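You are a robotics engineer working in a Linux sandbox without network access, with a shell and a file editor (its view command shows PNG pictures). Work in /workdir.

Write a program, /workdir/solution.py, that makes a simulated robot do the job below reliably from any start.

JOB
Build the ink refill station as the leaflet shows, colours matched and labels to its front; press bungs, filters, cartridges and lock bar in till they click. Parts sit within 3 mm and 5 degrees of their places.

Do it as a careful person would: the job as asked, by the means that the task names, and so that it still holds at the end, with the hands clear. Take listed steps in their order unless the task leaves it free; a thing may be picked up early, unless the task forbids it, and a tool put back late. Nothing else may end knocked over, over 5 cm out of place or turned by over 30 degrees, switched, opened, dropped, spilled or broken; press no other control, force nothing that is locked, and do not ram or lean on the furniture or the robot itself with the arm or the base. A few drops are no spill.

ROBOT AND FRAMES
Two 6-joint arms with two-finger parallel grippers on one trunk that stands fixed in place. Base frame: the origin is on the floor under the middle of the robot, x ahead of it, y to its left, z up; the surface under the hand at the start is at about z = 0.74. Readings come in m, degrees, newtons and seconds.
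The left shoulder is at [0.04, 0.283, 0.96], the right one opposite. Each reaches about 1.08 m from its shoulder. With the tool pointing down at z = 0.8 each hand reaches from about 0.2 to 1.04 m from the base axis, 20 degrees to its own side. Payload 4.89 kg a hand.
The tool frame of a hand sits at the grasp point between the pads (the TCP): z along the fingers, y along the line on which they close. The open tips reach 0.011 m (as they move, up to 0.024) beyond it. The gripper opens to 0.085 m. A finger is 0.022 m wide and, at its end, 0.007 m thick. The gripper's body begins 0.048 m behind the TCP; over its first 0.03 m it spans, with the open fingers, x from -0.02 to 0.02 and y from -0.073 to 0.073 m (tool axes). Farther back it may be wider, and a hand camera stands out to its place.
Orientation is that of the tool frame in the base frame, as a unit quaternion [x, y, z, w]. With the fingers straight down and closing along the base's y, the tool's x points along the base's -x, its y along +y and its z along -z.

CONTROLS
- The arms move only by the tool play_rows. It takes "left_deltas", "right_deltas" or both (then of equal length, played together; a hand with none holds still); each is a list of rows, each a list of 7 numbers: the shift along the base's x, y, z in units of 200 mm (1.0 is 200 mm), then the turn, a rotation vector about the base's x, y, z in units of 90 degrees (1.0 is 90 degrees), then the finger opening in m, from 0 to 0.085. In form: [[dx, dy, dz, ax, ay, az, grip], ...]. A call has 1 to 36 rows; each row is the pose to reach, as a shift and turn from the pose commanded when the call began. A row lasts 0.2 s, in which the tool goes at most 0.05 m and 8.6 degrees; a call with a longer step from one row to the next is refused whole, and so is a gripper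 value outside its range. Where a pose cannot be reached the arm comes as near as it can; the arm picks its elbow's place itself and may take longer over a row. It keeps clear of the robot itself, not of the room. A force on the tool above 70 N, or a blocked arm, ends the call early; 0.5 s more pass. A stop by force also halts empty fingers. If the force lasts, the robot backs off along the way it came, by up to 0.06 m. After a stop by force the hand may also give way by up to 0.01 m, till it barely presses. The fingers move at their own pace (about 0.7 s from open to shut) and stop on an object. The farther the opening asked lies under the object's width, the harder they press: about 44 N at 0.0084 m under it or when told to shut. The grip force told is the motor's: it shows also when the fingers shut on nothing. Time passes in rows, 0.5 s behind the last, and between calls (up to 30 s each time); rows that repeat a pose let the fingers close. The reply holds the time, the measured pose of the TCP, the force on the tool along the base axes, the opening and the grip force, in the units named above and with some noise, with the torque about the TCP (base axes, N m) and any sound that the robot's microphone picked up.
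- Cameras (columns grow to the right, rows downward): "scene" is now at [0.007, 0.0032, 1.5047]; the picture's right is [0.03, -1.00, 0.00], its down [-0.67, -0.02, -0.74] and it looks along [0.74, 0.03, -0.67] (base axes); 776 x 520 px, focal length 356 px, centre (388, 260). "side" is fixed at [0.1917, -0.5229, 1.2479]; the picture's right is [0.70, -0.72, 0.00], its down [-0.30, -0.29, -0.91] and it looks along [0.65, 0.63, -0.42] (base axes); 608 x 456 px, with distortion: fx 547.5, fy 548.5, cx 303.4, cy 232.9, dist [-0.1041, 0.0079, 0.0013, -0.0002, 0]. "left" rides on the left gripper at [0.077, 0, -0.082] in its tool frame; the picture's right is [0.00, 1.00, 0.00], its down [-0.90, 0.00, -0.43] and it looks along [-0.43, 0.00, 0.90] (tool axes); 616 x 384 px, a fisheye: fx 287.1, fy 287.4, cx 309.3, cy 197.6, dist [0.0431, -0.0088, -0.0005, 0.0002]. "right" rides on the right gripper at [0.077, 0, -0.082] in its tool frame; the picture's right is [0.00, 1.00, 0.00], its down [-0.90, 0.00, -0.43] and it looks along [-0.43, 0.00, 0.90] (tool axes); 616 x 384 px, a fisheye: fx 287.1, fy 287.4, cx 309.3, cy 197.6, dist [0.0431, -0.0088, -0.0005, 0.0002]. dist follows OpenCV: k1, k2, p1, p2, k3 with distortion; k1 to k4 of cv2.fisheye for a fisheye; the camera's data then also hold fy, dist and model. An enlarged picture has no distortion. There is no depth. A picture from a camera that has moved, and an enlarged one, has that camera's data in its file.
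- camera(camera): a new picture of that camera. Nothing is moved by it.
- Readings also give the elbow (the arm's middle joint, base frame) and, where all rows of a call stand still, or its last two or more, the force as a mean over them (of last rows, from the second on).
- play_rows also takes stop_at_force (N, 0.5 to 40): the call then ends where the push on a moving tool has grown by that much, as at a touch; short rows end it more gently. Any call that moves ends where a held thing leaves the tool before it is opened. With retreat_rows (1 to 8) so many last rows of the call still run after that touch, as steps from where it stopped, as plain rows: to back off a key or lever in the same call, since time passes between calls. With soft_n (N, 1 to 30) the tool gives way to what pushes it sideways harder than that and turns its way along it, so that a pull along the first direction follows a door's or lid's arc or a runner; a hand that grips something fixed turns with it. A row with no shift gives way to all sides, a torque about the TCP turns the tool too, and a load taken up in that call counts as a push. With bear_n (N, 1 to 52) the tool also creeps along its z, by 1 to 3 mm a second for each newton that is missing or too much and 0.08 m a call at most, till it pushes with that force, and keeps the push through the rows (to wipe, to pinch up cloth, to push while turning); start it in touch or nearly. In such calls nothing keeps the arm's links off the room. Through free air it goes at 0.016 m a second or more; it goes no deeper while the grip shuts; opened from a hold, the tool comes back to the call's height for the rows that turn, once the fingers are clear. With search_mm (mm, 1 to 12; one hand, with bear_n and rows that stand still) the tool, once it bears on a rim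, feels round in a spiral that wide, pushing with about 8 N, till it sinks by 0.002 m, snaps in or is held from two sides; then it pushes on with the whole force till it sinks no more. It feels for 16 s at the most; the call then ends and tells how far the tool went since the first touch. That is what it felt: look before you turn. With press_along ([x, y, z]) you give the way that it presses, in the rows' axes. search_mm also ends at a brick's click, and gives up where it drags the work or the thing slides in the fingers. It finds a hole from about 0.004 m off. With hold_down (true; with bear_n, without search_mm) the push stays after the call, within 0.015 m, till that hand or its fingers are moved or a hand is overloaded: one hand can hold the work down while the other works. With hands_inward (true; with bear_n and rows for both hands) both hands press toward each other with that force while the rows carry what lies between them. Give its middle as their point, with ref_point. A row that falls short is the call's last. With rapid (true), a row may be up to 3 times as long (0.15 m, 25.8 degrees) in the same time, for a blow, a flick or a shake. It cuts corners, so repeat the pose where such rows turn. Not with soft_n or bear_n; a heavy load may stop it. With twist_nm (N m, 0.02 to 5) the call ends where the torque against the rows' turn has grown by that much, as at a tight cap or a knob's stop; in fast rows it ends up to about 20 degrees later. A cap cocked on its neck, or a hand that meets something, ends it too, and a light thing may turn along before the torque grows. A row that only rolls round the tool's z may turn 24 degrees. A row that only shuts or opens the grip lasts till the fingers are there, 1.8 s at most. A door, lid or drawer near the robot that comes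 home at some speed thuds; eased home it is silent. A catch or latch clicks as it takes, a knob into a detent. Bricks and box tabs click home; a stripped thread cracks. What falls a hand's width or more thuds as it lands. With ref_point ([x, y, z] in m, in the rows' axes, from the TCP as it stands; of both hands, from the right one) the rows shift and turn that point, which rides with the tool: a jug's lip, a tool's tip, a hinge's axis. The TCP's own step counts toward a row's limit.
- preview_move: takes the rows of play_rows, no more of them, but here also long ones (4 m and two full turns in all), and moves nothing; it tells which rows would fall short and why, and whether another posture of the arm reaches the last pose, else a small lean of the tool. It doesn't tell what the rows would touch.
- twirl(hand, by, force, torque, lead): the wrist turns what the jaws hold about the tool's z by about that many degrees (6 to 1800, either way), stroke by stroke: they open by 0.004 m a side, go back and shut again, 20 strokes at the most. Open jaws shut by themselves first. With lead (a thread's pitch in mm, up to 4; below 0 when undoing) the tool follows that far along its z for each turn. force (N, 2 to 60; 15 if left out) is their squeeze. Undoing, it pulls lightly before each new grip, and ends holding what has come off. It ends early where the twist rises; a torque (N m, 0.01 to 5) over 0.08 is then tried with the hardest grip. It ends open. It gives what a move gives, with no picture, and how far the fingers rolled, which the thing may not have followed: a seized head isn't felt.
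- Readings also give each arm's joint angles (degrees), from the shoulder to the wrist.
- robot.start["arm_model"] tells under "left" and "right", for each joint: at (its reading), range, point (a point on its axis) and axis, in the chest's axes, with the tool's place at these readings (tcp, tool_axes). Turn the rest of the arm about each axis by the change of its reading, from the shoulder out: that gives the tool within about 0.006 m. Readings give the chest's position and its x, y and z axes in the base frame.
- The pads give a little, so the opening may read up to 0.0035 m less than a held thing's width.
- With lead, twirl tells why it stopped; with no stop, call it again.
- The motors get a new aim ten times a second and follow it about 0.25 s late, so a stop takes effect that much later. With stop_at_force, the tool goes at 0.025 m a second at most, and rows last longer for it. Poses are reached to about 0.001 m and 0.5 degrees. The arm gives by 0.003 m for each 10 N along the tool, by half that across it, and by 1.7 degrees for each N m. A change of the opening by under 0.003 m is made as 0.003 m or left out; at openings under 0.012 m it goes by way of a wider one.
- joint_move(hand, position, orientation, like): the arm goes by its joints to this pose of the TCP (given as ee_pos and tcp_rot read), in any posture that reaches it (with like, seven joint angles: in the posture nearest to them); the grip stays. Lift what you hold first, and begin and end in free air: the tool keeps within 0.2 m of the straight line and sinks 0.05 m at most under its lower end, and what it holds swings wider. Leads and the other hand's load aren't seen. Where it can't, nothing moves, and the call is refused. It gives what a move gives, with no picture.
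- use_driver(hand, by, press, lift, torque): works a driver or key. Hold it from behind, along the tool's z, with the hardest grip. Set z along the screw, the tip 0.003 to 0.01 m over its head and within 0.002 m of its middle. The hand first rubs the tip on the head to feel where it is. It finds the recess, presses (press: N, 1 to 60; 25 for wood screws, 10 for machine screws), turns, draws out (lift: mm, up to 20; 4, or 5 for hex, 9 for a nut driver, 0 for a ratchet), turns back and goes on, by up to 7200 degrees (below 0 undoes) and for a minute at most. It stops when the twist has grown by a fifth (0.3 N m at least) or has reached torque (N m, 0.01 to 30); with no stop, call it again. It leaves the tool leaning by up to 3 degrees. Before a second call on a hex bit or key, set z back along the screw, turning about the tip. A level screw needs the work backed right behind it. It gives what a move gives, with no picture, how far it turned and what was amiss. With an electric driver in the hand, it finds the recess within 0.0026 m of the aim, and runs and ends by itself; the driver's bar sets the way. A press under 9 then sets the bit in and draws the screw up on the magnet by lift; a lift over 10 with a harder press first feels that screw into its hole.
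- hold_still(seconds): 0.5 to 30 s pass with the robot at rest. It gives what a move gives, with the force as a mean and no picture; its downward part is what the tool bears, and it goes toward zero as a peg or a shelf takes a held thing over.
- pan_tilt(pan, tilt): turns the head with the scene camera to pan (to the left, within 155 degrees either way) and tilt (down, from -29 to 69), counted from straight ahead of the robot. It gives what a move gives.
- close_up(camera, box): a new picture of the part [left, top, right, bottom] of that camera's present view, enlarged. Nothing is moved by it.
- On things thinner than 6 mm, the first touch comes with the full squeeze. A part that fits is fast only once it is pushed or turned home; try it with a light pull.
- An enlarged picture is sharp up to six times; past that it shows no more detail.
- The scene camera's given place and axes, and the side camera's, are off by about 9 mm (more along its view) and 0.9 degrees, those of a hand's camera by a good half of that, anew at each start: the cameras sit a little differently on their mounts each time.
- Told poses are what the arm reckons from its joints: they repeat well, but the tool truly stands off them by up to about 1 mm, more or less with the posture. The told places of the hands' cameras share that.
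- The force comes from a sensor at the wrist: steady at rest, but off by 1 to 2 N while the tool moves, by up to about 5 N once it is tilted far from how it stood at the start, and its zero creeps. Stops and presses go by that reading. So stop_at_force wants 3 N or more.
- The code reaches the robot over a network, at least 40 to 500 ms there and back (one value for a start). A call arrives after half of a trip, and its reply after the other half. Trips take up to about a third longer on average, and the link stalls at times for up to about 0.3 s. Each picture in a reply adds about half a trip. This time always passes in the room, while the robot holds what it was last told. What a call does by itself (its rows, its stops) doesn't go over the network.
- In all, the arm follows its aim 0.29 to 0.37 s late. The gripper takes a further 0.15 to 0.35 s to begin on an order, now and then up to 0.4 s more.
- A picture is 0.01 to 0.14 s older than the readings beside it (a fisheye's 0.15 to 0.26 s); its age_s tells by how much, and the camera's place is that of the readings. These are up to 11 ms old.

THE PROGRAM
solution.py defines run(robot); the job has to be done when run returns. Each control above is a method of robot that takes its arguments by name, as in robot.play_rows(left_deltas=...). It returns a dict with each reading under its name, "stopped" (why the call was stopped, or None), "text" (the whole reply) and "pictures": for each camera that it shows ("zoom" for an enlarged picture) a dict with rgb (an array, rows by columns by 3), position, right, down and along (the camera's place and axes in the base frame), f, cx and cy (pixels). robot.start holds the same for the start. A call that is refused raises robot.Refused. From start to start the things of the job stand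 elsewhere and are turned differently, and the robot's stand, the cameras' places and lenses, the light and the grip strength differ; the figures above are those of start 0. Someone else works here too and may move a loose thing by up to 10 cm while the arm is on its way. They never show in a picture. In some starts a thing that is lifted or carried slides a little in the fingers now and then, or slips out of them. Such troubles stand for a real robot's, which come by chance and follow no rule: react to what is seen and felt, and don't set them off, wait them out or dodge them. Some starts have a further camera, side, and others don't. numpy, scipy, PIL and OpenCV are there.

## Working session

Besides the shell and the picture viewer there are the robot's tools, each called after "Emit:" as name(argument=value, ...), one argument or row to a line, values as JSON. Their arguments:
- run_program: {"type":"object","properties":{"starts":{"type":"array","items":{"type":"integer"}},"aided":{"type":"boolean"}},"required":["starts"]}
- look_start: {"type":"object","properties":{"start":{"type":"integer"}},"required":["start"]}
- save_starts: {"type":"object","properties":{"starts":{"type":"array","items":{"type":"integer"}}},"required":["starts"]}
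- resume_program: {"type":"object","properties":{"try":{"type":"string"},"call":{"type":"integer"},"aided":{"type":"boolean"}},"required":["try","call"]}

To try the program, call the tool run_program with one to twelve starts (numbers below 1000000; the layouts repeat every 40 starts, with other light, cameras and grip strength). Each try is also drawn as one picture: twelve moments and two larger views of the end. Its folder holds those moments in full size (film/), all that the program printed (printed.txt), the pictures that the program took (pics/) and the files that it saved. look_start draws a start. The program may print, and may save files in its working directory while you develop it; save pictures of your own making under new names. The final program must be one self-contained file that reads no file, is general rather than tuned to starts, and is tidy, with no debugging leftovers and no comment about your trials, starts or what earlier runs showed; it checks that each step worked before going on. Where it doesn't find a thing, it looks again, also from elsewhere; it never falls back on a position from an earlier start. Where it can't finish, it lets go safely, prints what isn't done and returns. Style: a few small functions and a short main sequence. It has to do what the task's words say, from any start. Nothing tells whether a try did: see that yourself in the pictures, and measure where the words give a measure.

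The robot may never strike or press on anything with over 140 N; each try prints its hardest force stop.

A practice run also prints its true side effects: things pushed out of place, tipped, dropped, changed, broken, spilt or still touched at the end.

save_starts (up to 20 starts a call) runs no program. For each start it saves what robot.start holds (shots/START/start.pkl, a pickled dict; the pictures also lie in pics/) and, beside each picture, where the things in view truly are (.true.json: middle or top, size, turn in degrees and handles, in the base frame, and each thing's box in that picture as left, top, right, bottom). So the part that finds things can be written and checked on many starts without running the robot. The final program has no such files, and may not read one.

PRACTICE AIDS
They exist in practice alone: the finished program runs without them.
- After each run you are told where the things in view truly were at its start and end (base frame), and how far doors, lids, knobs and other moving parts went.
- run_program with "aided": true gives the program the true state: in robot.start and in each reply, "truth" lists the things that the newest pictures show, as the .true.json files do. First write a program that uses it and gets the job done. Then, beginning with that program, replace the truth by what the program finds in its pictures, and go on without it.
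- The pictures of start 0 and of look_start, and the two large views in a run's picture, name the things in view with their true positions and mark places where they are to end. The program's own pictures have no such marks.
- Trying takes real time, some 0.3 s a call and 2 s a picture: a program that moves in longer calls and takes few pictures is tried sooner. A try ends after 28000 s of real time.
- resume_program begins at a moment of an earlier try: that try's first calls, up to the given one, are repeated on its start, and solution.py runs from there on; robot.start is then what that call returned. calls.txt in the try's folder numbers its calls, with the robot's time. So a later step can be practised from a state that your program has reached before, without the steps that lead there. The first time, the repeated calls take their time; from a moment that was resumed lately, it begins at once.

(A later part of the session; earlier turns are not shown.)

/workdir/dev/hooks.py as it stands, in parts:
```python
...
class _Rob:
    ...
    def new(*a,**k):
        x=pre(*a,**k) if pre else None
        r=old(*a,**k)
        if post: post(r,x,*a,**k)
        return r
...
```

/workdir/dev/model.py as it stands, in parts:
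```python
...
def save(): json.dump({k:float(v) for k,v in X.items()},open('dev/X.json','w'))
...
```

```bash
cd /workdir && sed -n 280,415p runs/019_start590029/calls.txt | awk '{printf "%s:%s:%s  ", $1,$2,$4} END{print ""}'; ls runs/019_start590029/pics | grep png | tail -70 | tr '\n' ' '; sed -n 1,560p solution.py
```

```text
280:692.2:close_up  281:695.0:play_rows  282:696.7:play_rows  283:698.4:play_rows  284:701.9:play_rows  285:702.0:close_up  286:707.4:play_rows  287:707.6:close_up  288:712.6:play_rows  289:713.9:play_rows  290:715.4:play_rows  291:717.3:play_rows  292:722.6:play_rows  293:725.8:play_rows  294:728.9:play_rows  295:729.1:close_up  296:732.1:play_rows  297:733.8:play_rows  298:735.4:play_rows  299:738.5:play_rows  300:738.7:close_up  301:744.2:play_rows  302:744.4:close_up  303:749.3:play_rows  304:750.6:play_rows  305:752.2:play_rows  306:754.1:play_rows  307:755.8:play_rows  308:758.3:play_rows  309:761.2:play_rows  310:762.5:play_rows  311:764.2:play_rows  312:766.4:play_rows  313:766.8:close_up  314:801.0:play_rows  315:801.2:close_up  316:805.4:play_rows  317:805.6:close_up  318:809.8:play_rows  319:809.9:close_up  320:843.7:play_rows  321:847.4:play_rows  322:847.5:close_up  323:851.7:play_rows  324:851.9:close_up  325:856.1:play_rows  326:856.3:close_up  327:890.0:play_rows  328:893.7:play_rows  329:893.9:close_up  330:898.1:play_rows  331:898.3:close_up  332:902.5:play_rows  333:902.7:close_up  334:936.2:play_rows  335:939.7:play_rows  336:939.9:close_up  337:960.1:play_rows  338:960.3:close_up  339:964.5:play_rows  340:964.7:close_up  341:968.9:play_rows  342:969.1:close_up  343:1004.0:play_rows  344:1008.8:play_rows  345:1008.9:close_up  346:1023.3:play_rows  347:1026.7:play_rows  348:1026.9:close_up  349:1031.2:play_rows  350:1031.3:close_up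  351:1035.6:play_rows  352:1035.8:close_up  353:1069.5:play_rows  354:1073.2:play_rows  355:1073.4:close_up  356:1077.7:play_rows  357:1077.8:close_up  358:1082.1:play_rows  359:1082.2:close_up  360:1117.0:play_rows  361:1120.9:play_rows  362:1121.0:close_up  363:1155.2:play_rows  364:1155.3:close_up  365:1159.6:play_rows  366:1159.7:close_up  367:1163.9:play_rows  368:1164.1:close_up  369:1197.8:play_rows  370:1201.5:play_rows  371:1201.7:close_up  372:1205.9:play_rows  373:1206.1:close_up  374:1210.3:play_rows  375:1210.5:close_up  376:1244.6:play_rows  377:1244.8:close_up  378:1260.2:play_rows  379:1260.4:close_up  380:1263.9:play_rows  381:1267.0:play_rows  382:1267.2:close_up  383:1281.9:play_rows  384:1282.1:close_up  385:1286.3:play_rows  386:1286.5:close_up  387:1290.7:play_rows  388:1290.9:close_up  389:1324.6:play_rows  390:1328.3:play_rows  391:1328.5:close_up  392:1332.7:play_rows  393:1332.8:close_up  394:1337.1:play_rows  395:1337.3:close_up  396:1372.2:play_rows  397:1374.9:play_rows  398:1375.1:close_up  399:1385.4:play_rows  400:1385.6:close_up  401:1389.8:play_rows  402:1390.0:close_up  403:1394.3:play_rows  404:1394.5:close_up  405:1428.2:play_rows  406:1431.9:play_rows  407:1432.1:close_up  408:1436.3:play_rows  409:1436.5:close_up  410:1440.7:play_rows  411:1440.8:close_up  412:1475.4:play_rows  413:1478.3:play_rows  414:1478.5:close_up  415:1481.9:play_rows  
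234_zoom.png 240_zoom.png 246_zoom.png 248_zoom.png 254_zoom.png 259_zoom.png 262_zoom.png 268_zoom.png 273_zoom.png 275_zoom.png 282_zoom.png 287_zoom.png 289_zoom.png 296_zoom.png 301_zoom.png 303_zoom.png 310_zoom.png 315_zoom.png 317_zoom.png 323_zoom.png 329_zoom.png 331_zoom.png 339_zoom.png 345_zoom.png 347_zoom.png 358_zoom.png 361_zoom.png 363_zoom.png 365_zoom.png 369_zoom.png 371_zoom.png 373_zoom.png 377_zoom.png 379_zoom.png 381_zoom.png 385_zoom.png 387_zoom.png 389_zoom.png 391_zoom.png 395_zoom.png 398_zoom.png 400_zoom.png 402_zoom.png 406_zoom.png 408_zoom.png 410_zoom.png 413_zoom.png 416_zoom.png 418_zoom.png 420_zoom.png 423_zoom.png 425_zoom.png 427_zoom.png 430_zoom.png 432_zoom.png 435_zoom.png 437_zoom.png 439_zoom.png 441_zoom.png 445_zoom.png 447_zoom.png 449_zoom.png 452_zoom.png 454_zoom.png 456_zoom.png 458_zoom.png 462_zoom.png 464_zoom.png 466_zoom.png 470_zoom.png """Builds the ink refill station.

Every thing has a simple solid model. The hand cameras find these models and fit them to the edges
in a picture, before each grasp, before each insertion and after it. Lengths are in mm, angles in
degrees, and poses are 4x4 matrices. A thing's own x points from its front to its back.
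"""
import functools
import itertools
from types import SimpleNamespace

import cv2
import numpy as np
from numpy.linalg import inv, norm
from scipy.spatial.transform import Rotation

TABLE = 740
UP = np.array([0, 0, 1.])


class Failure(Exception):
    """The job cannot go on."""


class Setback(Failure):
    """A step did not work out, but may be tried again."""


# ---------------------------------------------------------------- geometry

def pose(x=0, y=0, z=0, rx=0, ry=0, rz=0):
    matrix = np.eye(4)
    matrix[:3, :3] = cv2.Rodrigues(np.radians([rx, ry, rz], dtype=float))[0]
    matrix[:3, 3] = x, y, z
    return matrix


def coordinates(matrix):
    return np.r_[matrix[:3, 3], Rotation.from_matrix(matrix[:3, :3]).as_rotvec(degrees=True)]


def put(matrix, points):
    return points @ matrix[:3, :3].T + matrix[:3, 3]


def unit(vectors):
    return vectors / (norm(vectors, axis=-1, keepdims=True) + 1e-9)


def grid(*axes):
    return np.stack(np.meshgrid(*axes), -1).reshape(-1, len(axes)).astype(float)


class Solid:
    """An upright convex body of one tone, with its top, bottom and upright edges rounded by bevels."""

    def __init__(self, ring, bottom, top, tone, bevels=0, taper=0):
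        sides = len(ring)
        low, high = np.c_[ring, [bottom] * sides], np.c_[ring + taper * (ring.mean(0) - ring), [top] * sides]
        next_low, next_high = np.roll(low, -1, 0), np.roll(high, -1, 0)
        out, up = unit(np.cross(next_low - low, high - low)), np.tile(UP, (sides, 1))
        self.tone = list(TONES).index(tone)
        self.middle, self.half = (low.min(0) + high.max(0)) / 2, (high.max(0) - low.min(0)) / 2
        self.normals = np.r_[out, [UP, -UP]]
        self.offsets = np.r_[(out * low).sum(1), top, -bottom]
        start, end = np.r_[high, low, next_low], np.r_[next_high, next_low, next_high]
        counts = np.clip(norm(end - start, axis=1) / (2.5 if sides == 4 else 1), 1, 20).astype(int)
        counts[sides:] *= top - bottom > 1
        edge = np.repeat(np.arange(3 * sides), counts)
        share = np.concatenate([np.linspace(0, 1, count + 2)[1:-1] for count in counts])
        sharp = (edge < 2 * sides) | (sides == 4)
        self.edges = np.c_[start[edge] + share[:, None] * (end - start)[edge], unit(end - start)[edge],
                           np.r_[out, out, out][edge], np.r_[up, -up, np.roll(out, -1, 0)][edge],
                           np.broadcast_to(bevels, 3)[edge // sides] * sharp, sharp]

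    def depth(self, eye, rays, grow):
        rate = self.normals @ rays.T + 1e-9
        steps = (self.offsets + grow - self.normals @ eye)[:, None] / rate
        entry = np.where(rate < 0, steps, 0).max(0)
        return np.where(entry < np.where(rate > 0, steps, np.inf).min(0), entry, np.inf)


def block(x, y, length, width, *rest):
    return Solid([x, y] + np.array([(-1, -1), (1, -1), (1, 1), (-1, 1)]) * [length / 2, width / 2], *rest)


def rod(x, y, radius, *rest):
    angles = np.arange(24) * np.pi / 12
    return Solid([x, y] + radius * np.c_[np.cos(angles), np.sin(angles)], *rest)


class Thing:
    """Solids at a pose, which is kept relative to whatever carries them."""

    def __init__(self, solids, name='', parent=None):
        self.solids, self.name, self.parent, self.local = solids, name, parent, np.eye(4)
        self.middles = np.array([solid.middle for solid in solids])
        self.halves = np.array([solid.half for solid in solids])
        low, high = (self.middles - self.halves).min(0), (self.middles + self.halves).max(0)
        self.box, self.middle, self.radius = grid(*zip(low, high)), (low + high) / 2, norm(high - low) / 2
        self.edges = np.concatenate([solid.edges for solid in solids])
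        self.known = False

    @property
    def pose(self):
        return self.parent.pose @ self.local if self.parent else self.local

    @property
    def centre(self):
        return put(self.pose, self.middle)

    @property
    def corners(self):
        return put(self.pose, self.box)

    @property
    def bottom(self):
        return put(self.pose, self.edges[:, :3])[:, 2].min()

    def set(self, world, parent=None):
        self.parent, self.local = parent, inv(parent.pose) @ world if parent else world

    def resting(self, turn, x, y, level=TABLE):
        """Its pose with that turn, its main solid over a point and its lowest edge at a level."""
        middle = put(turn, self.middles[0])
        return pose(x - middle[0], y - middle[1], level - put(turn, self.edges[:, :3])[:, 2].min()) @ turn

    def boxes(self, at):
        """The middles, axes and half sizes of its solids."""
        return put(at, self.middles), np.tile(at[:3, :3].T, (len(self.solids), 1, 1)), self.halves


def cast(things, eye, rays, grow=0):
    """How many of its own lengths each ray goes till it meets a thing, and the tone there."""
    depths, tones = np.full(len(rays), np.inf), np.zeros(len(rays), int)
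    directions = unit(rays)
    for thing in things:
        back, way = inv(thing.pose), thing.centre - eye
        near = np.flatnonzero(way @ way - (directions @ way) ** 2 < (thing.radius + 2) ** 2)
        origin, turned = put(back, eye), rays[near] @ back[:3, :3].T
        for solid in thing.solids if len(near) else ():
            depth = solid.depth(origin, turned, grow)
            hit = depth < depths[near]
            depths[near[hit]], tones[near[hit]] = depth[hit], solid.tone
    return depths, tones


def clearance(ours, theirs):
    """The least gap between two lists of box sets, by their separating axes."""
    (p, a, h), (q, b, k) = ([np.concatenate(x) for x in zip(*boxes)] for boxes in (ours, theirs))
    i, j = np.nonzero(norm(p[:, None] - q, axis=2) < norm(h, axis=1)[:, None] + norm(k, axis=1) + 50)
    crossed = np.cross(a[i][:, :, None], b[j][:, None]).reshape(-1, 9, 3)
    axes = unit(np.concatenate([a[i], b[j], crossed + 1e-5], 1))
    spans = np.concatenate([a[i] * h[i][..., None], b[j] * k[j][..., None]], 1)
    gaps = abs(np.einsum('nij,nj->ni', axes, p[i] - q[j])) - abs(axes @ spans.transpose(0, 2, 1)).sum(2)
    return gaps.max(1).min(initial=50)


# ---------------------------------------------------------------- the kit and the hand

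# Colour relative to the table's; lowest and highest hue, saturation and value that pass for it.
TONES = {
    'table': ((1, 1, 1), (0, 0, 0), (360, 1, 9)),
    'pale': ((1.03, 1.05, 1.1), (0, 0, .35), (360, .3, 9)),
    'white': ((1.03, 1.05, 1.1), (0, 0, .35), (360, .25, 9)),
    'grey': ((.85, .87, .9), (0, 0, .3), (360, .25, 9)),
    'trim': ((.85, .87, .9), (0, 0, 0), (360, .6, 9)),
    'clear': ((.68, .74, .8), (0, 0, .35), (360, .3, 1)),
    'pad': ((.55, .55, .58), (0, 0, 0), (360, .4, .9)),
    'dark': ((.36, .38, .44), (0, 0, 0), (360, .4, .7)),
    'black': ((.2, .21, .23), (0, 0, 0), (360, .4, .6)),
    'cyan': ((.25, .7, 1), (185, .25, .2), (225, 1, 9)),
    'magenta': ((.97, .27, .62), (300, .25, .2), (355, 1, 9)),
    'yellow': ((1.05, .9, .22), (41, .25, .3), (70, 1, 9)),
    'green': ((.3, .65, .43), (115, .3, .2), (165, 1, 9)),
    'wood': ((.78, .62, .42), (22, .25, .2), (41, .7, 9)),
}
COLOURS = np.array([colour for colour, _, _ in TONES.values()])
PALE, COOL = list(TONES).index('pale'), np.array([-5, 0, 5])  # A filter is only a little bluer than the table.
SLOTS = {'black': 51.15, 'cyan': 17.05, 'magenta': -17.05, 'yellow': -51.15}
TABLE_TOP = Thing([block(800, 0, 2000, 2000, TABLE - 30, TABLE, 'table')])


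def base_shape():
    solids = [block(0, 0, 164, 190, 0, 14, 'dark', 2), block(40.2, 0, 57.5, 141, 14, 37.7, 'dark')]
    for ink, y in SLOTS.items():
        solids += [block(-75.7, y, 9.3, 16.3, 14, 14.1, ink), block(-44.1, y, 51, 23, 14, 27.6, 'dark'),
                   block(-6, y, 26.9, 29.6, 14, 14.1, 'trim'), block(-6, y, 22.9, 25.8, 14, 14.12, ink)]
    for side in (1, -1):
        solids += [block(-44.1, side * 80.3, 16, 16, 14, 56.4, 'dark', 1),
                   rod(-44.1, side * 80.3, 2.6, 56.4, 65.7, 'trim', 1),
                   block(40.2, side * 75, 68, 10.5, 14, 68, 'dark', 1),
                   block(40.2, side * 72.3, 58.2, 5, 68, 78, 'dark', 1)]
    return solids


def tank_shape(ink):
    return [block(0, 0, 51.8, 27.6, 0, 53.4, ink, (0, 1, 2.6)), block(-25.9, 0, .4, 20.2, 26.6, 53.4, 'white'),
            block(0, 0, 51.8, 27.6, 53.4, 70.3, 'white', (1.7, 0, 2.6)), rod(-12, 0, 7.8, 70.3, 79.4, ink),
            rod(14, 0, 6.3, 70.3, 79.4, 'white'), rod(14, 0, 4.2, 79.4, 79.5, 'pad')]


def cartridge_shape(ink):
    return [block(0, 0, 44, 15.9, 38.7, 42, ink, .7), block(0, 0, 44, 15.9, 0, 38.7, 'grey', .7),
            block(-22, 0, .4, 13.1, 16.2, 36, ink)]


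def bung_shape(ink):
    return [rod(0, 0, 8, 8.2, 19, ink, (1.2, 0, 0)), rod(0, 0, 4.45, 0, 8.2, ink, (0, 1.7, 0))]


def filter_shape():
    return [rod(0, 0, 9, 8.3, 17.3, 'pale'), rod(0, 0, 9, 17.3, 19.2, 'pale', 0, .68),
            rod(0, 0, 2.75, 19.2, 23.2, 'pale', 0, .12), rod(0, 0, 3.05, 0, 8.3, 'pale', (0, 1.5, 0))]


def bar_shape():
    return [block(0, 0, 18, 178.2, 0, 7.6, 'green'), block(0, 0, 12.3, 50, 7.6, 20.5, 'green', 1.5)]


def hood_shape():
    return [block(0, 0, 13.4, 50, 49.2, 64, 'dark', 1.5), block(0, 0, 65.5, 156.5, 0, 49.2, 'clear', .5)]


def fingertip(opening):
    """How far the fingers reach beyond the tool's origin."""
    return np.sqrt(57.5 ** 2 - (opening / 2 - 5.7) ** 2) - 35.1


def hand_shape(opening):
    """The pads, and the links with the palm."""
    tip, inside = fingertip(opening), opening / 2
    links = [(22, 0, 1.55, 37.3, 0, 'black'), (22, 1.55, 6.6, 37.3, 0, 'pad'), (15, 6.6, 13, 38, 5, 'black'),
             (39, 1, 14, 52, 38, 'black'), (27, 10, 31, 58, 42, 'black')]
    solids = [block(0, side * (inside + (near + far) / 2), width, far - near, tip - back, tip - front, tone)
              for width, near, far, back, front, tone in links for side in (1, -1)]
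    return solids[:4], solids[4:] + [block(0, 0, 39, 124 + opening / 7, -100, tip - 58, 'black'),
                                     block(0, 0, 76, 80, -190, -65, 'black')]


class Part(Thing):
    """A thing with a seat on a holder, which it enters from above by a certain depth."""

    def __init__(self, name, solids, holder, seat, entry, grips, clicks=True, symmetry=1):
        super().__init__(solids, name)
        self.holder, self.seat, self.entry, self.grips = holder, pose(*seat), entry, grips
        self.clicks, self.clicked = clicks, False
        self.turns = np.array([pose(rz=360 * k / symmetry) for k in range(symmetry)])

    @property
    def goal(self):
        return self.holder.pose @ self.seat

    @property
    def home(self):
        errors = [coordinates(inv(self.goal @ turn) @ self.pose) for turn in self.turns]
        placed = any(norm(error[:3]) < 3 and norm(error[3:]) < 5 for error in errors)
        return self.known and placed and (self.clicked or not self.clicks)
< truncated lines 259-302 >
...)
        tanks.append(tank)
        bungs.append(Part(f'{ink} bung', bung_shape(ink), tank, (-12, 0, 70.4), 9, bung_grips, symmetry=24))
        filters.append(Part(f'filter for {ink}', filter_shape(), tank, (14, 0, 70.9), 9, filter_grips, symmetry=24))
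        cartridges.append(Part(f'{ink} cartridge', cartridge_shape(ink), base, (-44.1, y, 14), 14, cartridge_grips))
    bar = Part('lock bar', bar_shape(), base, (-44.1, 0, 56.4), 9.5, bar_grips, symmetry=2)
    hood = Part('hood', hood_shape(), base, (40.2, 0, 68), 10, hood_grips, clicks=False, symmetry=2)
    return SimpleNamespace(base=base, tray=tray, tanks=tanks, plugs=bungs + filters, cartridges=cartridges,
                           bar=bar, hood=hood, parts=tanks + bungs + filters + cartridges + [bar, hood])


# ---------------------------------------------------------------- seeing

MOUNT = pose(76.9, 0, -82.2, ry=-25.48) @ pose(rz=90)
FLAT, LOOSE = (9, 9, 0, 0, 0, 9), (9, 9, 9, 9, 9, 9)


class View:
    """A picture from a hand's camera, with the table's colour taken as white."""

    def __init__(self, arm, picture):
        self.arm, self.focal = arm, picture['f']
        self.middle = np.array([picture['cx'], picture['cy']]) - .5
        axes = Rotation.from_matrix(np.c_[picture['right'], picture['down'], picture['along']])
        self.told = pose(*np.multiply(picture['position'], 1000), *axes.as_rotvec(degrees=True)) @ inv(MOUNT)
        if arm.white is None:
            arm.white = np.median(picture['rgb'][:150], axis=(0, 1))
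        self.image = cv2.GaussianBlur(np.float32(picture['rgb'] / arm.white), (0, 0), 1)
        hsv = cv2.cvtColor(self.image, cv2.COLOR_RGB2HSV)
        self.passes = np.stack([cv2.inRange(hsv, low, high) > 0 for _, low, high in TONES.values()], -1)
        self.size = np.array(self.image.shape[1::-1])
        self.pads, self.links = (Thing(solids, parent=self) for solids in hand_shape(arm.width))

    @property
    def pose(self):
        return self.arm.offset.local @ self.told

    @property
    def camera(self):
        return self.pose @ MOUNT @ self.arm.lens.local

    def project(self, points):
        seen = put(inv(self.camera), points)
        return seen[..., :2] / np.maximum(seen[..., 2:], 1) * self.focal + self.middle

    def rays(self, pixels):
        return np.c_[(pixels - self.middle) / self.focal, np.ones(len(pixels))] @ self.camera[:3, :3].T

    def outline(self, thing, scene, band):
        """The points of a thing's edges that are in sight, and the tones at a distance to both sides."""
        at, eye = thing.pose, self.camera[:3, 3]
        others = [other for other in (self.pads, self.links, *scene) if other is not thing]
        points, along, one, two, bevel, sharp = np.split(thing.edges, [3, 6, 9, 12, 13], 1)
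        sight = put(inv(at), eye) - points
        facing = [(sight * normal).sum(1, keepdims=True) > 0 for normal in (one, two)]
        across = unit(np.cross(along, sight))
        across *= np.where((across * (one + two)).sum(1, keepdims=True) > 0, 1, -1)
        rim = facing[0] != facing[1]
        rays = put(at, points) - eye
        points = put(at, points + bevel * (np.where(rim, across, unit(one + two)) - one - two))
        pixels = self.project(points)
        keep = (rim | facing[0] & (sharp > 0))[:, 0] & ((pixels > 5) & (pixels < self.size - 5)).all(1)
        keep[keep] = cast([thing], eye, rays[keep], -.15)[0] > 1
        keep[keep] = cast(others, eye, rays[keep], .5)[0] > .995
        points, across, pixels = points[keep], across[keep] @ at[:3, :3].T, pixels[keep]
        normals = unit(self.project(points + along[keep] @ at[:3, :3].T) - pixels)[:, ::-1] * [1, -1]
        scale = ((self.project(points + across) - pixels) * normals).sum(1)
        inner, outer = (cast([thing, *others], eye, points - eye + k * across)[1] for k in (-band, band))
        change, faint = COLOURS[outer] - COLOURS[inner], (inner == PALE) & (outer == 0)
        probe, jump = np.where(faint[:, None], -COOL, unit(change)), np.where(faint, .45, norm(change, axis=1))
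        bold, plain = jump > .35, (inner != outer) | (inner == PALE)
        return SimpleNamespace(points=points, pixels=pixels, normals=normals * np.sign(scale)[:, None],
                               scale=abs(scale), inner=inner, outer=outer, probe=probe, jump=jump, bold=bold,
                               weight=np.where(bold, 1, np.where(plain, .25, .05)))

    def support(self, thing, scene, band=1.3, shifts=np.zeros((1, 3))):
        """The share of a thing's outline that the picture bears out, for each shift of the thing, and its extent."""
        line = self.outline(thing, scene, band)
        use = np.flatnonzero(line.weight > .1)
        if len(use) < 12:
            return np.zeros(len(shifts)), 0
        extent = line.weight[use].sum()
        use = use[::1 + len(use) * len(shifts) // 50000]
        pixels = self.project(line.points[use] + shifts[:, None])
        step = line.normals[use] * np.maximum(band * line.scale[use], 2)[:, None]
        change, likely = 0, True
        for sign, tone in (-1, line.inner[use]), (1, line.outer[use]):
            column, row = np.clip(pixels + sign * step + .5, 0, self.size - 1).astype(int).transpose(2, 0, 1)
            change = change + sign * self.image[row, column]
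            likely = likely & self.passes[row, column, tone]
        contrast = np.where(line.bold[use], (change * line.probe[use]).sum(2) / (.35 * line.jump[use] + 1e-9),
                            norm(change, axis=2) / .08)
        return (likely * np.clip(contrast, 0, 1)) @ line.weight[use] / line.weight[use].sum(), extent

    def nearest_edges(self, line, reach):
        """Where the picture has a fitting edge across each point of an outline, and how plain it is."""
        reach = max(2, round(reach * np.median(line.scale)))
        steps = np.arange(-reach - 2, reach + 3)
        profile = 0
        for aside in (-2, 0, 2):
            start = line.pixels + aside * line.normals[:, ::-1] * [1, -1]
            spots = np.float32(start[:, None] + steps[:, None] * line.normals[:, None])
            profile += cv2.remap(self.image, spots, None, cv2.INTER_LINEAR, borderMode=cv2.BORDER_REPLICATE)
        slope = (profile[:, 2:] - profile[:, :-2]) / 6
        slope = np.where(line.bold[:, None], (slope * line.probe[:, None]).sum(2), norm(slope, axis=2))
        peaks = slope[:, 1:-1].clip(0) * (slope[:, 1:-1] >= np.maximum(slope[:, :-2], slope[:, 2:]))
        best = (peaks * np.exp(-1.4 * (steps[2:-2] / reach) ** 2)).argmax(1)
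        before, peak, after = (slope[np.arange(len(best)), best + k] for k in range(3))
        fraction = np.clip((before - after) / np.minimum(before - 2 * peak + after, -1e-6), -1, 1) / 2
        plain = np.clip(peaks[np.arange(len(best)), best] / .06, 0, 1) ** 2
        return line.pixels + (steps[best + 2] + fraction)[:, None] * line.normals, plain


def fit(sights, free, scene, reaches=(5, 3, 1.5, .8, .6)):
    """Adjusts poses till the things lie on the edges in their views.

    sights holds pairs of a view and a thing, free pairs of an owner of a pose and its six spreads.
    """
    spreads = np.array([spread for _, spread in free], float)
    firsts, loose = [owner.local for owner, _ in free], spreads > 0
    state = np.zeros(loose.sum())

    def misses(values):
        changes = np.zeros(spreads.shape)
        changes[loose] = values * spreads[loose]
        for (owner, _), first, change in zip(free, firsts, changes):
            pivot = pose(*put(first, getattr(owner, 'middle', np.zeros(3))))
            owner.local = pivot @ pose(*change) @ inv(pivot) @ first
        return np.concatenate([((view.project(put(thing.pose, own)) - found) * line.normals).sum(1) / line.scale
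                               for view, thing, line, own, found, _ in matches])

    for reach in reaches:
        matches = []
        for view, thing in sights:
            line = view.outline(thing, scene, .8)
            if len(line.points):
                own = put(inv(thing.pose), line.points)
                matches.append((view, thing, line, own, *view.nearest_edges(line, reach)))
        if not matches:
            return
        trust = np.concatenate([line.weight * plain for _, _, line, _, _, plain in matches])
        slack = np.concatenate([np.maximum(reach / 3, .8 / match[2].scale) for match in matches])
        miss, step = misses(state), np.zeros(len(state))
        slopes = np.array([misses(state + nudge) - miss for nudge in np.eye(len(state)) / 1000]).T * 1000
        for wide in (3, 2, 1.5, 1, 1, 1):
            weight = 10 * trust / (1 + ((miss + slopes @ step) / slack / wide) ** 2) ** 2
            step = -np.linalg.solve(slopes.T * weight @ slopes + np.eye(len(state)),
                                    slopes.T @ (weight * miss) + state)
        state = state + step
        misses(state)


def exactness(view, thing, scene):
    """How well a thing's shape matches a picture in its details, whatever small error its place has."""
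    model = Thing(thing.solids)
    model.set(thing.pose)
    fit([(view, model)], [(model, (.5, .5, .5, 0, 0, 0))], scene, (.6, .4))
    line, (share,) = view.outline(model, scene, .4), view.support(model, scene, .4)[0]
    if not share:
        return 0
    found, plain = view.nearest_edges(line, .6)
    hits = np.exp(-(norm(found - line.pixels, axis=1) / line.scale / .25) ** 2) * (plain > 0)
    return share + hits[line.weight > .1].mean()


def choose_end(views, plug, scene):
    """Turns a plug's model over if it then matches better, as a filter's two ends look much alike."""
    middle, results = pose(*plug.middles[0]), []
    for guess in plug.pose, plug.pose @ middle @ pose(rx=180) @ inv(middle):
        plug.set(guess)
        fit([(view, plug) for view in views], [(plug, LOOSE)], scene, (3, 1.5, 1, .6))
        results.append((sum(exactness(view, plug, scene) for view in views) * (plug.bottom > TABLE - 4), plug.pose))
    plug.set(max(results, key=lambda result: result[0])[1])


def read_label(views, cartridge, scene):
    """Turns a cartridge's model so that its front is the end with the label; tells whether that could be seen."""
    votes = 0
    for view, end in itertools.product(views, (1, -1)):
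        points = put(cartridge.pose, grid([22.5 * end], range(-4, 5), [7, 10, 13, 28, 31, 34]))
        eye, pixels = view.camera[:3, 3], view.project(points)
        facing = end * unit(eye - points.mean(0)) @ cartridge.pose[:3, 0]
        seen = (cast([view.pads, *scene], eye, points - eye)[0] > 1) & ((pixels > 0) & (pixels < view.size - 1)).all(1)
        if facing > .27 and seen.mean() > .85:
            colours = cv2.remap(view.image, np.float32(pixels[None]), None, cv2.INTER_LINEAR)
            plain, label = np.median(colours.reshape(9, 2, 3, 3), axis=(0, 2))
            votes += end * facing * (min((label / plain).min(), 1) - .75)
    if votes < 0:
        cartridge.local = cartridge.local @ pose(rz=180)
    return abs(votes) > .03


def blobs(view, thing, scene):
    """Rays to the patches of a thing's main tone that no known thing explains, each as far as what it meets."""
    main, eye = thing.solids[0], view.camera[:3, 3]
    image, passes = view.image[::3, ::3], view.passes[::3, ::3]
    rays = view.rays(3 * grid(range(image.shape[1]), range(image.shape[0])))
    expected = cast([view.pads, view.links, *scene], eye, rays)[1].reshape(len(image), -1, 1)
    explained = (cv2.dilate(np.uint8(expected == np.arange(len(TONES))), np.ones((5, 5))) & passes)[..., 1:].any(2)
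    unlike = norm(image - COLOURS[main.tone], axis=2)
    if main.tone == PALE:
        blue = image[..., 2] + .05
        brighter = cv2.morphologyEx(np.log(blue), cv2.MORPH_TOPHAT, np.ones((15, 15)))
        unlike = .55 - .7 * image @ COOL / blue - brighter.clip(0, .4) / 2
    patches = [cv2.connectedComponentsWithStats(np.uint8(passes[..., main.tone] & ~explained & (unlike < limit)))
               for limit in (.15, .25, .4, 9)]
    rays = view.rays(3 * np.concatenate([middles[1:] for *_, middles in patches]))
    areas = np.concatenate([stats[1:, cv2.CC_STAT_AREA] for *_, stats, _ in patches])
    depths = cast([TABLE_TOP, *scene], eye, rays)[0]
    sizes = 3 * np.sqrt(areas) * depths / view.focal / norm(main.half)
    places = []
    for index in np.argsort(abs(sizes - 1) + np.repeat([0, .1, .2, .6], [count - 1 for count, *_ in patches])):
        place = eye + min(depths[index], 1e4) * rays[index]
        if .2 < sizes[index] < 5 and place[0] < 1110 and all(norm(place - x) > thing.radius / 2 for x in places):
            places.append(place)
    return places[:8]


def stances(view, thing, place, turns, levels):
    """Poses in which a thing would hide a place, for each turn and each level to rest on."""
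    ray = place - view.camera[:3, 3]
    for turn, level in itertools.product(turns, levels):
        height = put(thing.resting(turn, 0, 0, level), thing.middles[0])[2]
        yield thing.resting(turn, *(place + ray / ray[2] * (height - place[2]))[:2], level)


def search(views, thing, scene, guesses, spreads=FLAT, apart=6):
    """The poses near any of the guesses in which a thing fits the pictures best."""
    band, middle = thing.radius / 12, pose(*thing.middle)
    shifts = grid(np.arange(-8, 9), np.arange(-8, 9), [0]) * band
    model, rough, fine, best = Thing(thing.solids), [], [], []

    def evidence(doubt, *options):
        return sum((shares - doubt) * extent for shares, extent in (view.support(model, *options) for view in views))

    for guess in guesses:
        model.set(guess)
        near = [other for other in scene if norm(other.centre - model.centre) < other.radius + model.radius]
        scores = evidence(.2, near, band, shifts)
        rough.append((scores.max(), pose(*shifts[scores.argmax()]) @ guess))
    for _, guess in sorted(rough, key=lambda entry: -entry[0])[:10 * len(views)]:
        model.set(guess)
        fit([(view, model) for view in views], [(model, spreads)], scene, (2 * band, band, band / 2, 1, 1))
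        fine.append((evidence(.4, scene, min(band * .7, 1.3))[0], model.pose))
    for score, guess in sorted(fine, key=lambda entry: -entry[0]):
        if score > 0 and all(norm(coordinates(inv(guess @ middle) @ other @ middle)[:apart]) > 10 for other in best):
            best.append(guess)
    return best[:2]


def find_pads(view):
    """Sets the camera's place on its mount from how it sees its own finger pads."""
    lens, shifts, results = view.arm.lens, grid(*[np.arange(-14, 15, 2)] * 3), []
    shares = np.concatenate([view.support(view.pads, [], 1.5, some)[0] for some in np.array_split(shifts, 15)])
    for shift in shifts[np.argsort(-shares)[:6]] @ view.camera[:3, :3]:
        lens.local = pose(*-shift)
        fit([(view, view.pads)], [(lens, (9, 9, 9, .6, .6, .6))], [], (3, 2, 1, .6, .6))
        results.append((view.support(view.pads, [], .5)[0][0], lens.local))
    lens.local = max(results, key=lambda entry: entry[0])[1]
```

View /workdir/runs/019_start590029/film.png

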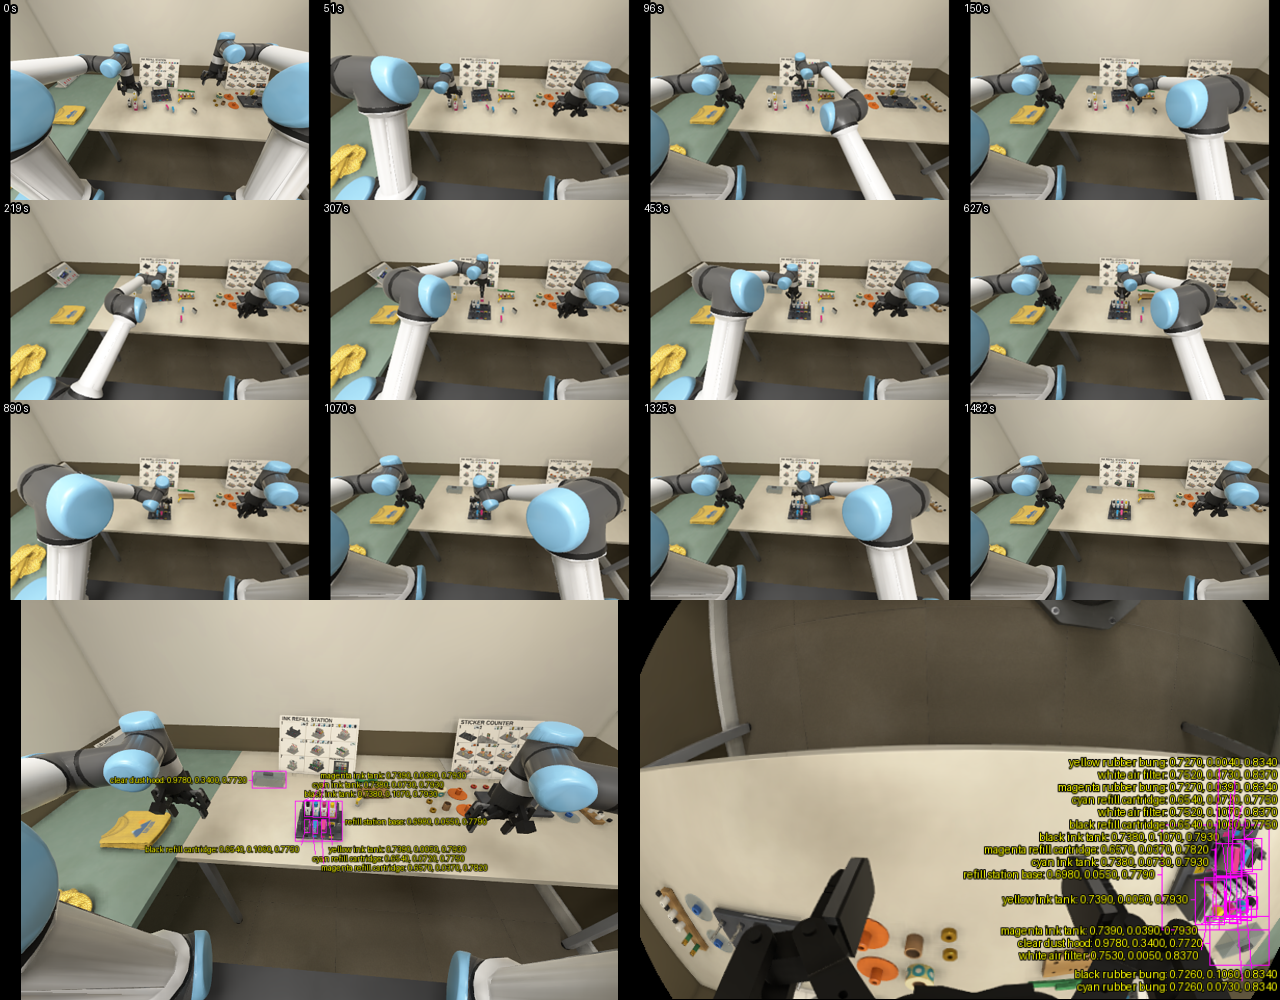

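```bash
cd /workdir && sed -n 259,303p solution.py; cat dev/hooks.py; cat dev/build.sh; python3 - <<'E'
from PIL import Image, ImageDraw
d='runs/019_start590029/pics/'
names=['323','329','331','339','345','347','358','361','363','365','369','371']
W,H=420,420
m=Image.new('RGB',(W*4,H*3))
for i,n in enumerate(names):
    im=Image.open(d+n+'_zoom.png').convert('RGB'); im.thumbnail((W,H))
    m.paste(im,((i%4)*W,(i//4)*H)); ImageDraw.Draw(m).text(((i%4)*W+3,(i//4)*H+3),n,fill=(255,0,0))
m.save('dev/m2.png')
E
```

```text
    def attitudes(self, tilts=np.linspace(0, 180, 9), yaws=range(0, 360, 20)):
        """The turns that tilt it by some angles, with its top toward some headings."""
        spins = range(0, 360 // len(self.turns), 90)
        return [pose(rz=yaw) @ pose(ry=tilt) @ pose(rz=spin) for yaw, tilt, spin in grid(yaws, tilts, spins)]

    def settle(self):
        """Rounds off a measured pose: nearly level becomes level, and nearly on the table becomes on it."""
        turn, (x, y, z) = self.pose, self.pose[:3, 2]
        if len(self.turns) > 2:
            turn, = self.attitudes([np.degrees(np.arctan2(np.hypot(x, y), z))], [np.degrees(np.arctan2(y, x))])
        top = max([*turn[:3, :3].T, *-turn[:3, :3].T], key=lambda axis: axis[2])
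        if top[2] > .997:
            turn = pose(0, 0, 0, *np.degrees(np.cross(top, UP))) @ turn
        level = self.bottom if self.bottom > TABLE + 2.5 else TABLE
        self.set(self.resting(turn, *put(self.pose, self.middles[0])[:2], level))

    def grasps(self):
        """Tool poses in its own frame, the widths held and how poor each hold is."""
        found, deepest = [], max(max(depths) for *_, depths in self.grips)
        for (middle, width, face, depths), flip, lean in itertools.product(self.grips, (0, 180), range(0, 360, 5)):
            frame = middle @ pose(rz=flip) @ pose(ry=lean)
            inside = (np.divide(face, 2) / (abs(pose(ry=lean)[::2, 2]) + 1e-6)).min()
            for depth, aside in itertools.product(depths, (0, 4, -4, 7, -7)):
                grasp = frame @ pose(aside, 0, -fingertip(width) - max(inside - depth, -2.5))
                found.append((grasp, width, 30 * (1 - depth / deepest) + aside ** 2 / 4))
        return [np.array(column) for column in zip(*found)]


def kit():
    """The base, the tray and the parts in the leaflet's order."""
    base, tray = Thing(base_shape(), 'base'), Thing([block(0, 0, 71, 151, 0, 16.7, 'wood')], 'tray')
    # A grip: a frame between two faces, their distance along its y, their size, and how far the pads overlap them.
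    tank_grips = [(pose(z=35, rz=90), 52, (28, 70), (20, 13)), (pose(z=35), 28, (52, 70), (20, 13))]
    cartridge_grips = [(pose(z=21, rz=90), 44, (16, 42), (14, 9)), (pose(z=21), 16, (44, 42), (14, 9, 4.5))]
    bung_grips = [(pose(z=14), 16, (1, 10), (7, 5.5)), (pose(z=9.5, rx=90), 19, (5, 5), (5,)),
                  (pose(z=10.5), 16, (1, 4), (4.5,))]
    filter_grips = [(pose(z=13), 18, (1, 9), (6.5, 5)), (pose(z=11.5, rx=90), 23, (4, 4), (5,))]
    bar_grips = [(pose(z=14), 50, (12, 13), (9, 7)), (pose(z=4, rz=90), 18, (178, 8), (7,))]
    hood_grips = [(pose(z=56.5), 50, (13, 15), (10, 7))]
    tanks, bungs, filters, cartridges = [], [], [], []
    for ink, y in SLOTS.items():
        tank = Part(f'{ink} tank', tank_shape(ink), base, (40.2, y, 14), 24, tank_grips, clicks=False)
        tanks.append(tank)
        bungs.append(Part(f'{ink} bung', bung_shape(ink), tank, (-12, 0, 70.4), 9, bung_grips, symmetry=24))

# ======== development hooks
import time as _t, pickle as _pk, traceback as _tb, os as _os
np.set_printoptions(suppress=True,precision=2,linewidth=200)
cv2.setNumThreads(1)
_S=SimpleNamespace(f=None,n=0,bench=None,drop=None,t0=_t.time())
def note(*a): print(*a,file=_S.f,flush=True)
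def _c(T): return '['+' '.join('%.1f'%v for v in coordinates(T))+']'
class _Rob:
    def __init__(s,r): s._r=r;s.start=r.start;s.Refused=r.Refused
    def __getattr__(s,k):
        def call(**kw):
            if k=='play_rows' and _S.drop is not None and len(kw)==1:
                key=next(iter(kw));rows=kw[key];a=_S.bench.arms[key[0]=='r']
                if a.held and len(rows)>7:
                    j=min(_S.drop,len(rows)-1);_S.drop=None;note('DROP',a.held.name,j)
                    rows=[r[:6]+[r[6] if i<j else min(.085,a.width/1000+.004)] for i,r in enumerate(rows[:j+5])]
                    s._r.play_rows(**{key:rows});_S.n+=1;kw={key:[[0]*7]*2}
            r=getattr(s._r,k)(**kw);_S.n+=1
            if k=='play_rows':
                h='left' if 'left_deltas' in kw else 'right'
                ex={x:str(r[x])[:95] for x in r if not x.startswith(('stopped ','left','right','chest','head')) and x not in('t','text','pictures','truth','arm_model') and r[x] is not None}
                note('   #%d t%.0f %s n%d'%(_S.n,r['t'],h[0],len(kw[h+'_deltas'])),np.round(np.array(r[h+'_ee_pos'])*1000,1),'F',r[h+'_force'],'w%.1f'%(r[h+'_width']*1000),{x:kw[x] for x in kw if 'deltas' not in x} or '',ex or '')
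            if k=='close_up': _S.pic=r['pictures']['zoom']
            _S.last=r
            return r
        return call
def _wrap(cls,name,pre=None,post=None):
    old=getattr(cls,name) if cls else globals()[name]
    def new(*a,**k):
        x=pre(*a,**k) if pre else None
        r=old(*a,**k)
        if post: post(r,x,*a,**k)
        return r
    if cls: setattr(cls,name,new)
    else: globals()[name]=new
def _pic(v,x,arm,box):
    v.n=_S.n;p=dict(_S.pic);p.pop('rgb');b=_S.bench
    th={t.name:(t.local,getattr(t.parent,'name',None) or getattr(t.parent,'side',None),t.known) for t in [b.kit.base,b.kit.tray,*b.kit.parts]}
    with open('views.pkl','ab') as f: _pk.dump(dict(n=v.n,p=p,side=arm.side,white=arm.white,width=arm.width,lens=arm.lens.local,offset=arm.offset.local,things=th,truth=_S.last.get('truth')),f)
_wrap(Arm,'picture',post=_pic)
_wrap(Bench,'__init__',pre=lambda s,r:setattr(_S,'bench',s))
def _refit(r,x,b,v,t,*a,**k):
    sh,ex=v.support(t,b.scene())
    note('  refit #%d'%v.n,t.name,r,'%.2f/%d'%(sh[0],ex),'d',_c(inv(x)@t.local),'now',_c(t.local))
_wrap(Bench,'refit',pre=lambda b,v,t,*a,**k:t.local,post=_refit)
def _tl(t,P): return '(%.0f %.0f %.0f tilt %.0f head %.0f)'%(*put(P,t.middle),np.degrees(np.arccos(P[2,2].clip(-1,1))),np.degrees(np.arctan2(*P[1::-1,2 if abs(P[2,2])<.98 else 0])))
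_wrap(None,'search',post=lambda r,x,v,t,*a,**k:note('  search #%d'%v[0].n,t.name,*[_tl(t,P) for P in r]))
_wrap(Bench,'accept',post=lambda r,x,b,vs,t,e:note('  found' if r else '  doubt',t.name,_tl(t,t.pose),np.array([v.support(t,b.scene())[0][0] for v in vs])))
_wrap(None,'find_pads',post=lambda r,x,v:note('  pads',_c(v.arm.lens.local),'%.2f'%v.support(v.pads,[],.5)[0][0]))
_wrap(Bench,'calibrate',post=lambda r,x,b,a:note('  calib',a.side,coordinates(a.lens.local),'dz %.2f'%a.offset.local[2,3],_c(b.kit.base.pose)))
_wrap(Builder,'plan',post=lambda r,x,b,p,o,g:np.allclose(o,p.pose) and note('  plan',p.name,r and (r.arm.side,float(r.width),_c(r.start@r.grasp@DOWN),_c(r.goal@r.grasp@DOWN),_tl(p,r.goal))))
_wrap(Arm,'push',post=lambda r,x,a,at,f:note('  push',a.held and a.held.name,f,'off',(a.pose-at)[:2,3],'short %.1f'%r,a.clicked))
for _n in('install','set_aside','seek','drag_clear','press'): _wrap(Builder,_n,pre=lambda b,*a,_n=_n:note(_n.upper(),[x.name for x in a if hasattr(x,'name')],'real %d cpu %d'%(_t.time()-_S.t0,_t.process_time())))
def _sb(s,*a): Exception.__init__(s,*a);note('SETBACK',*a)
Setback.__init__=_sb
_run=run
def run(robot):
    _S.f=open('log.txt','w')
    try: _run(_Rob(robot))
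    except Exception: note(_tb.format_exc());print(_tb.format_exc()[-300:])
    note("END",[p.name for p in _S.bench.kit.parts if not p.home]);note('END real %d cpu %d'%(_t.time()-_S.t0,_t.process_time()))
#!/bin/bash
cd /workdir; (echo "import os;os.environ['OMP_NUM_THREADS']=os.environ['OPENBLAS_NUM_THREADS']='1'"; cat src/[a-z]_*.py dev/hooks.py "$@") > solution.py; python3 -c "import solution"
```

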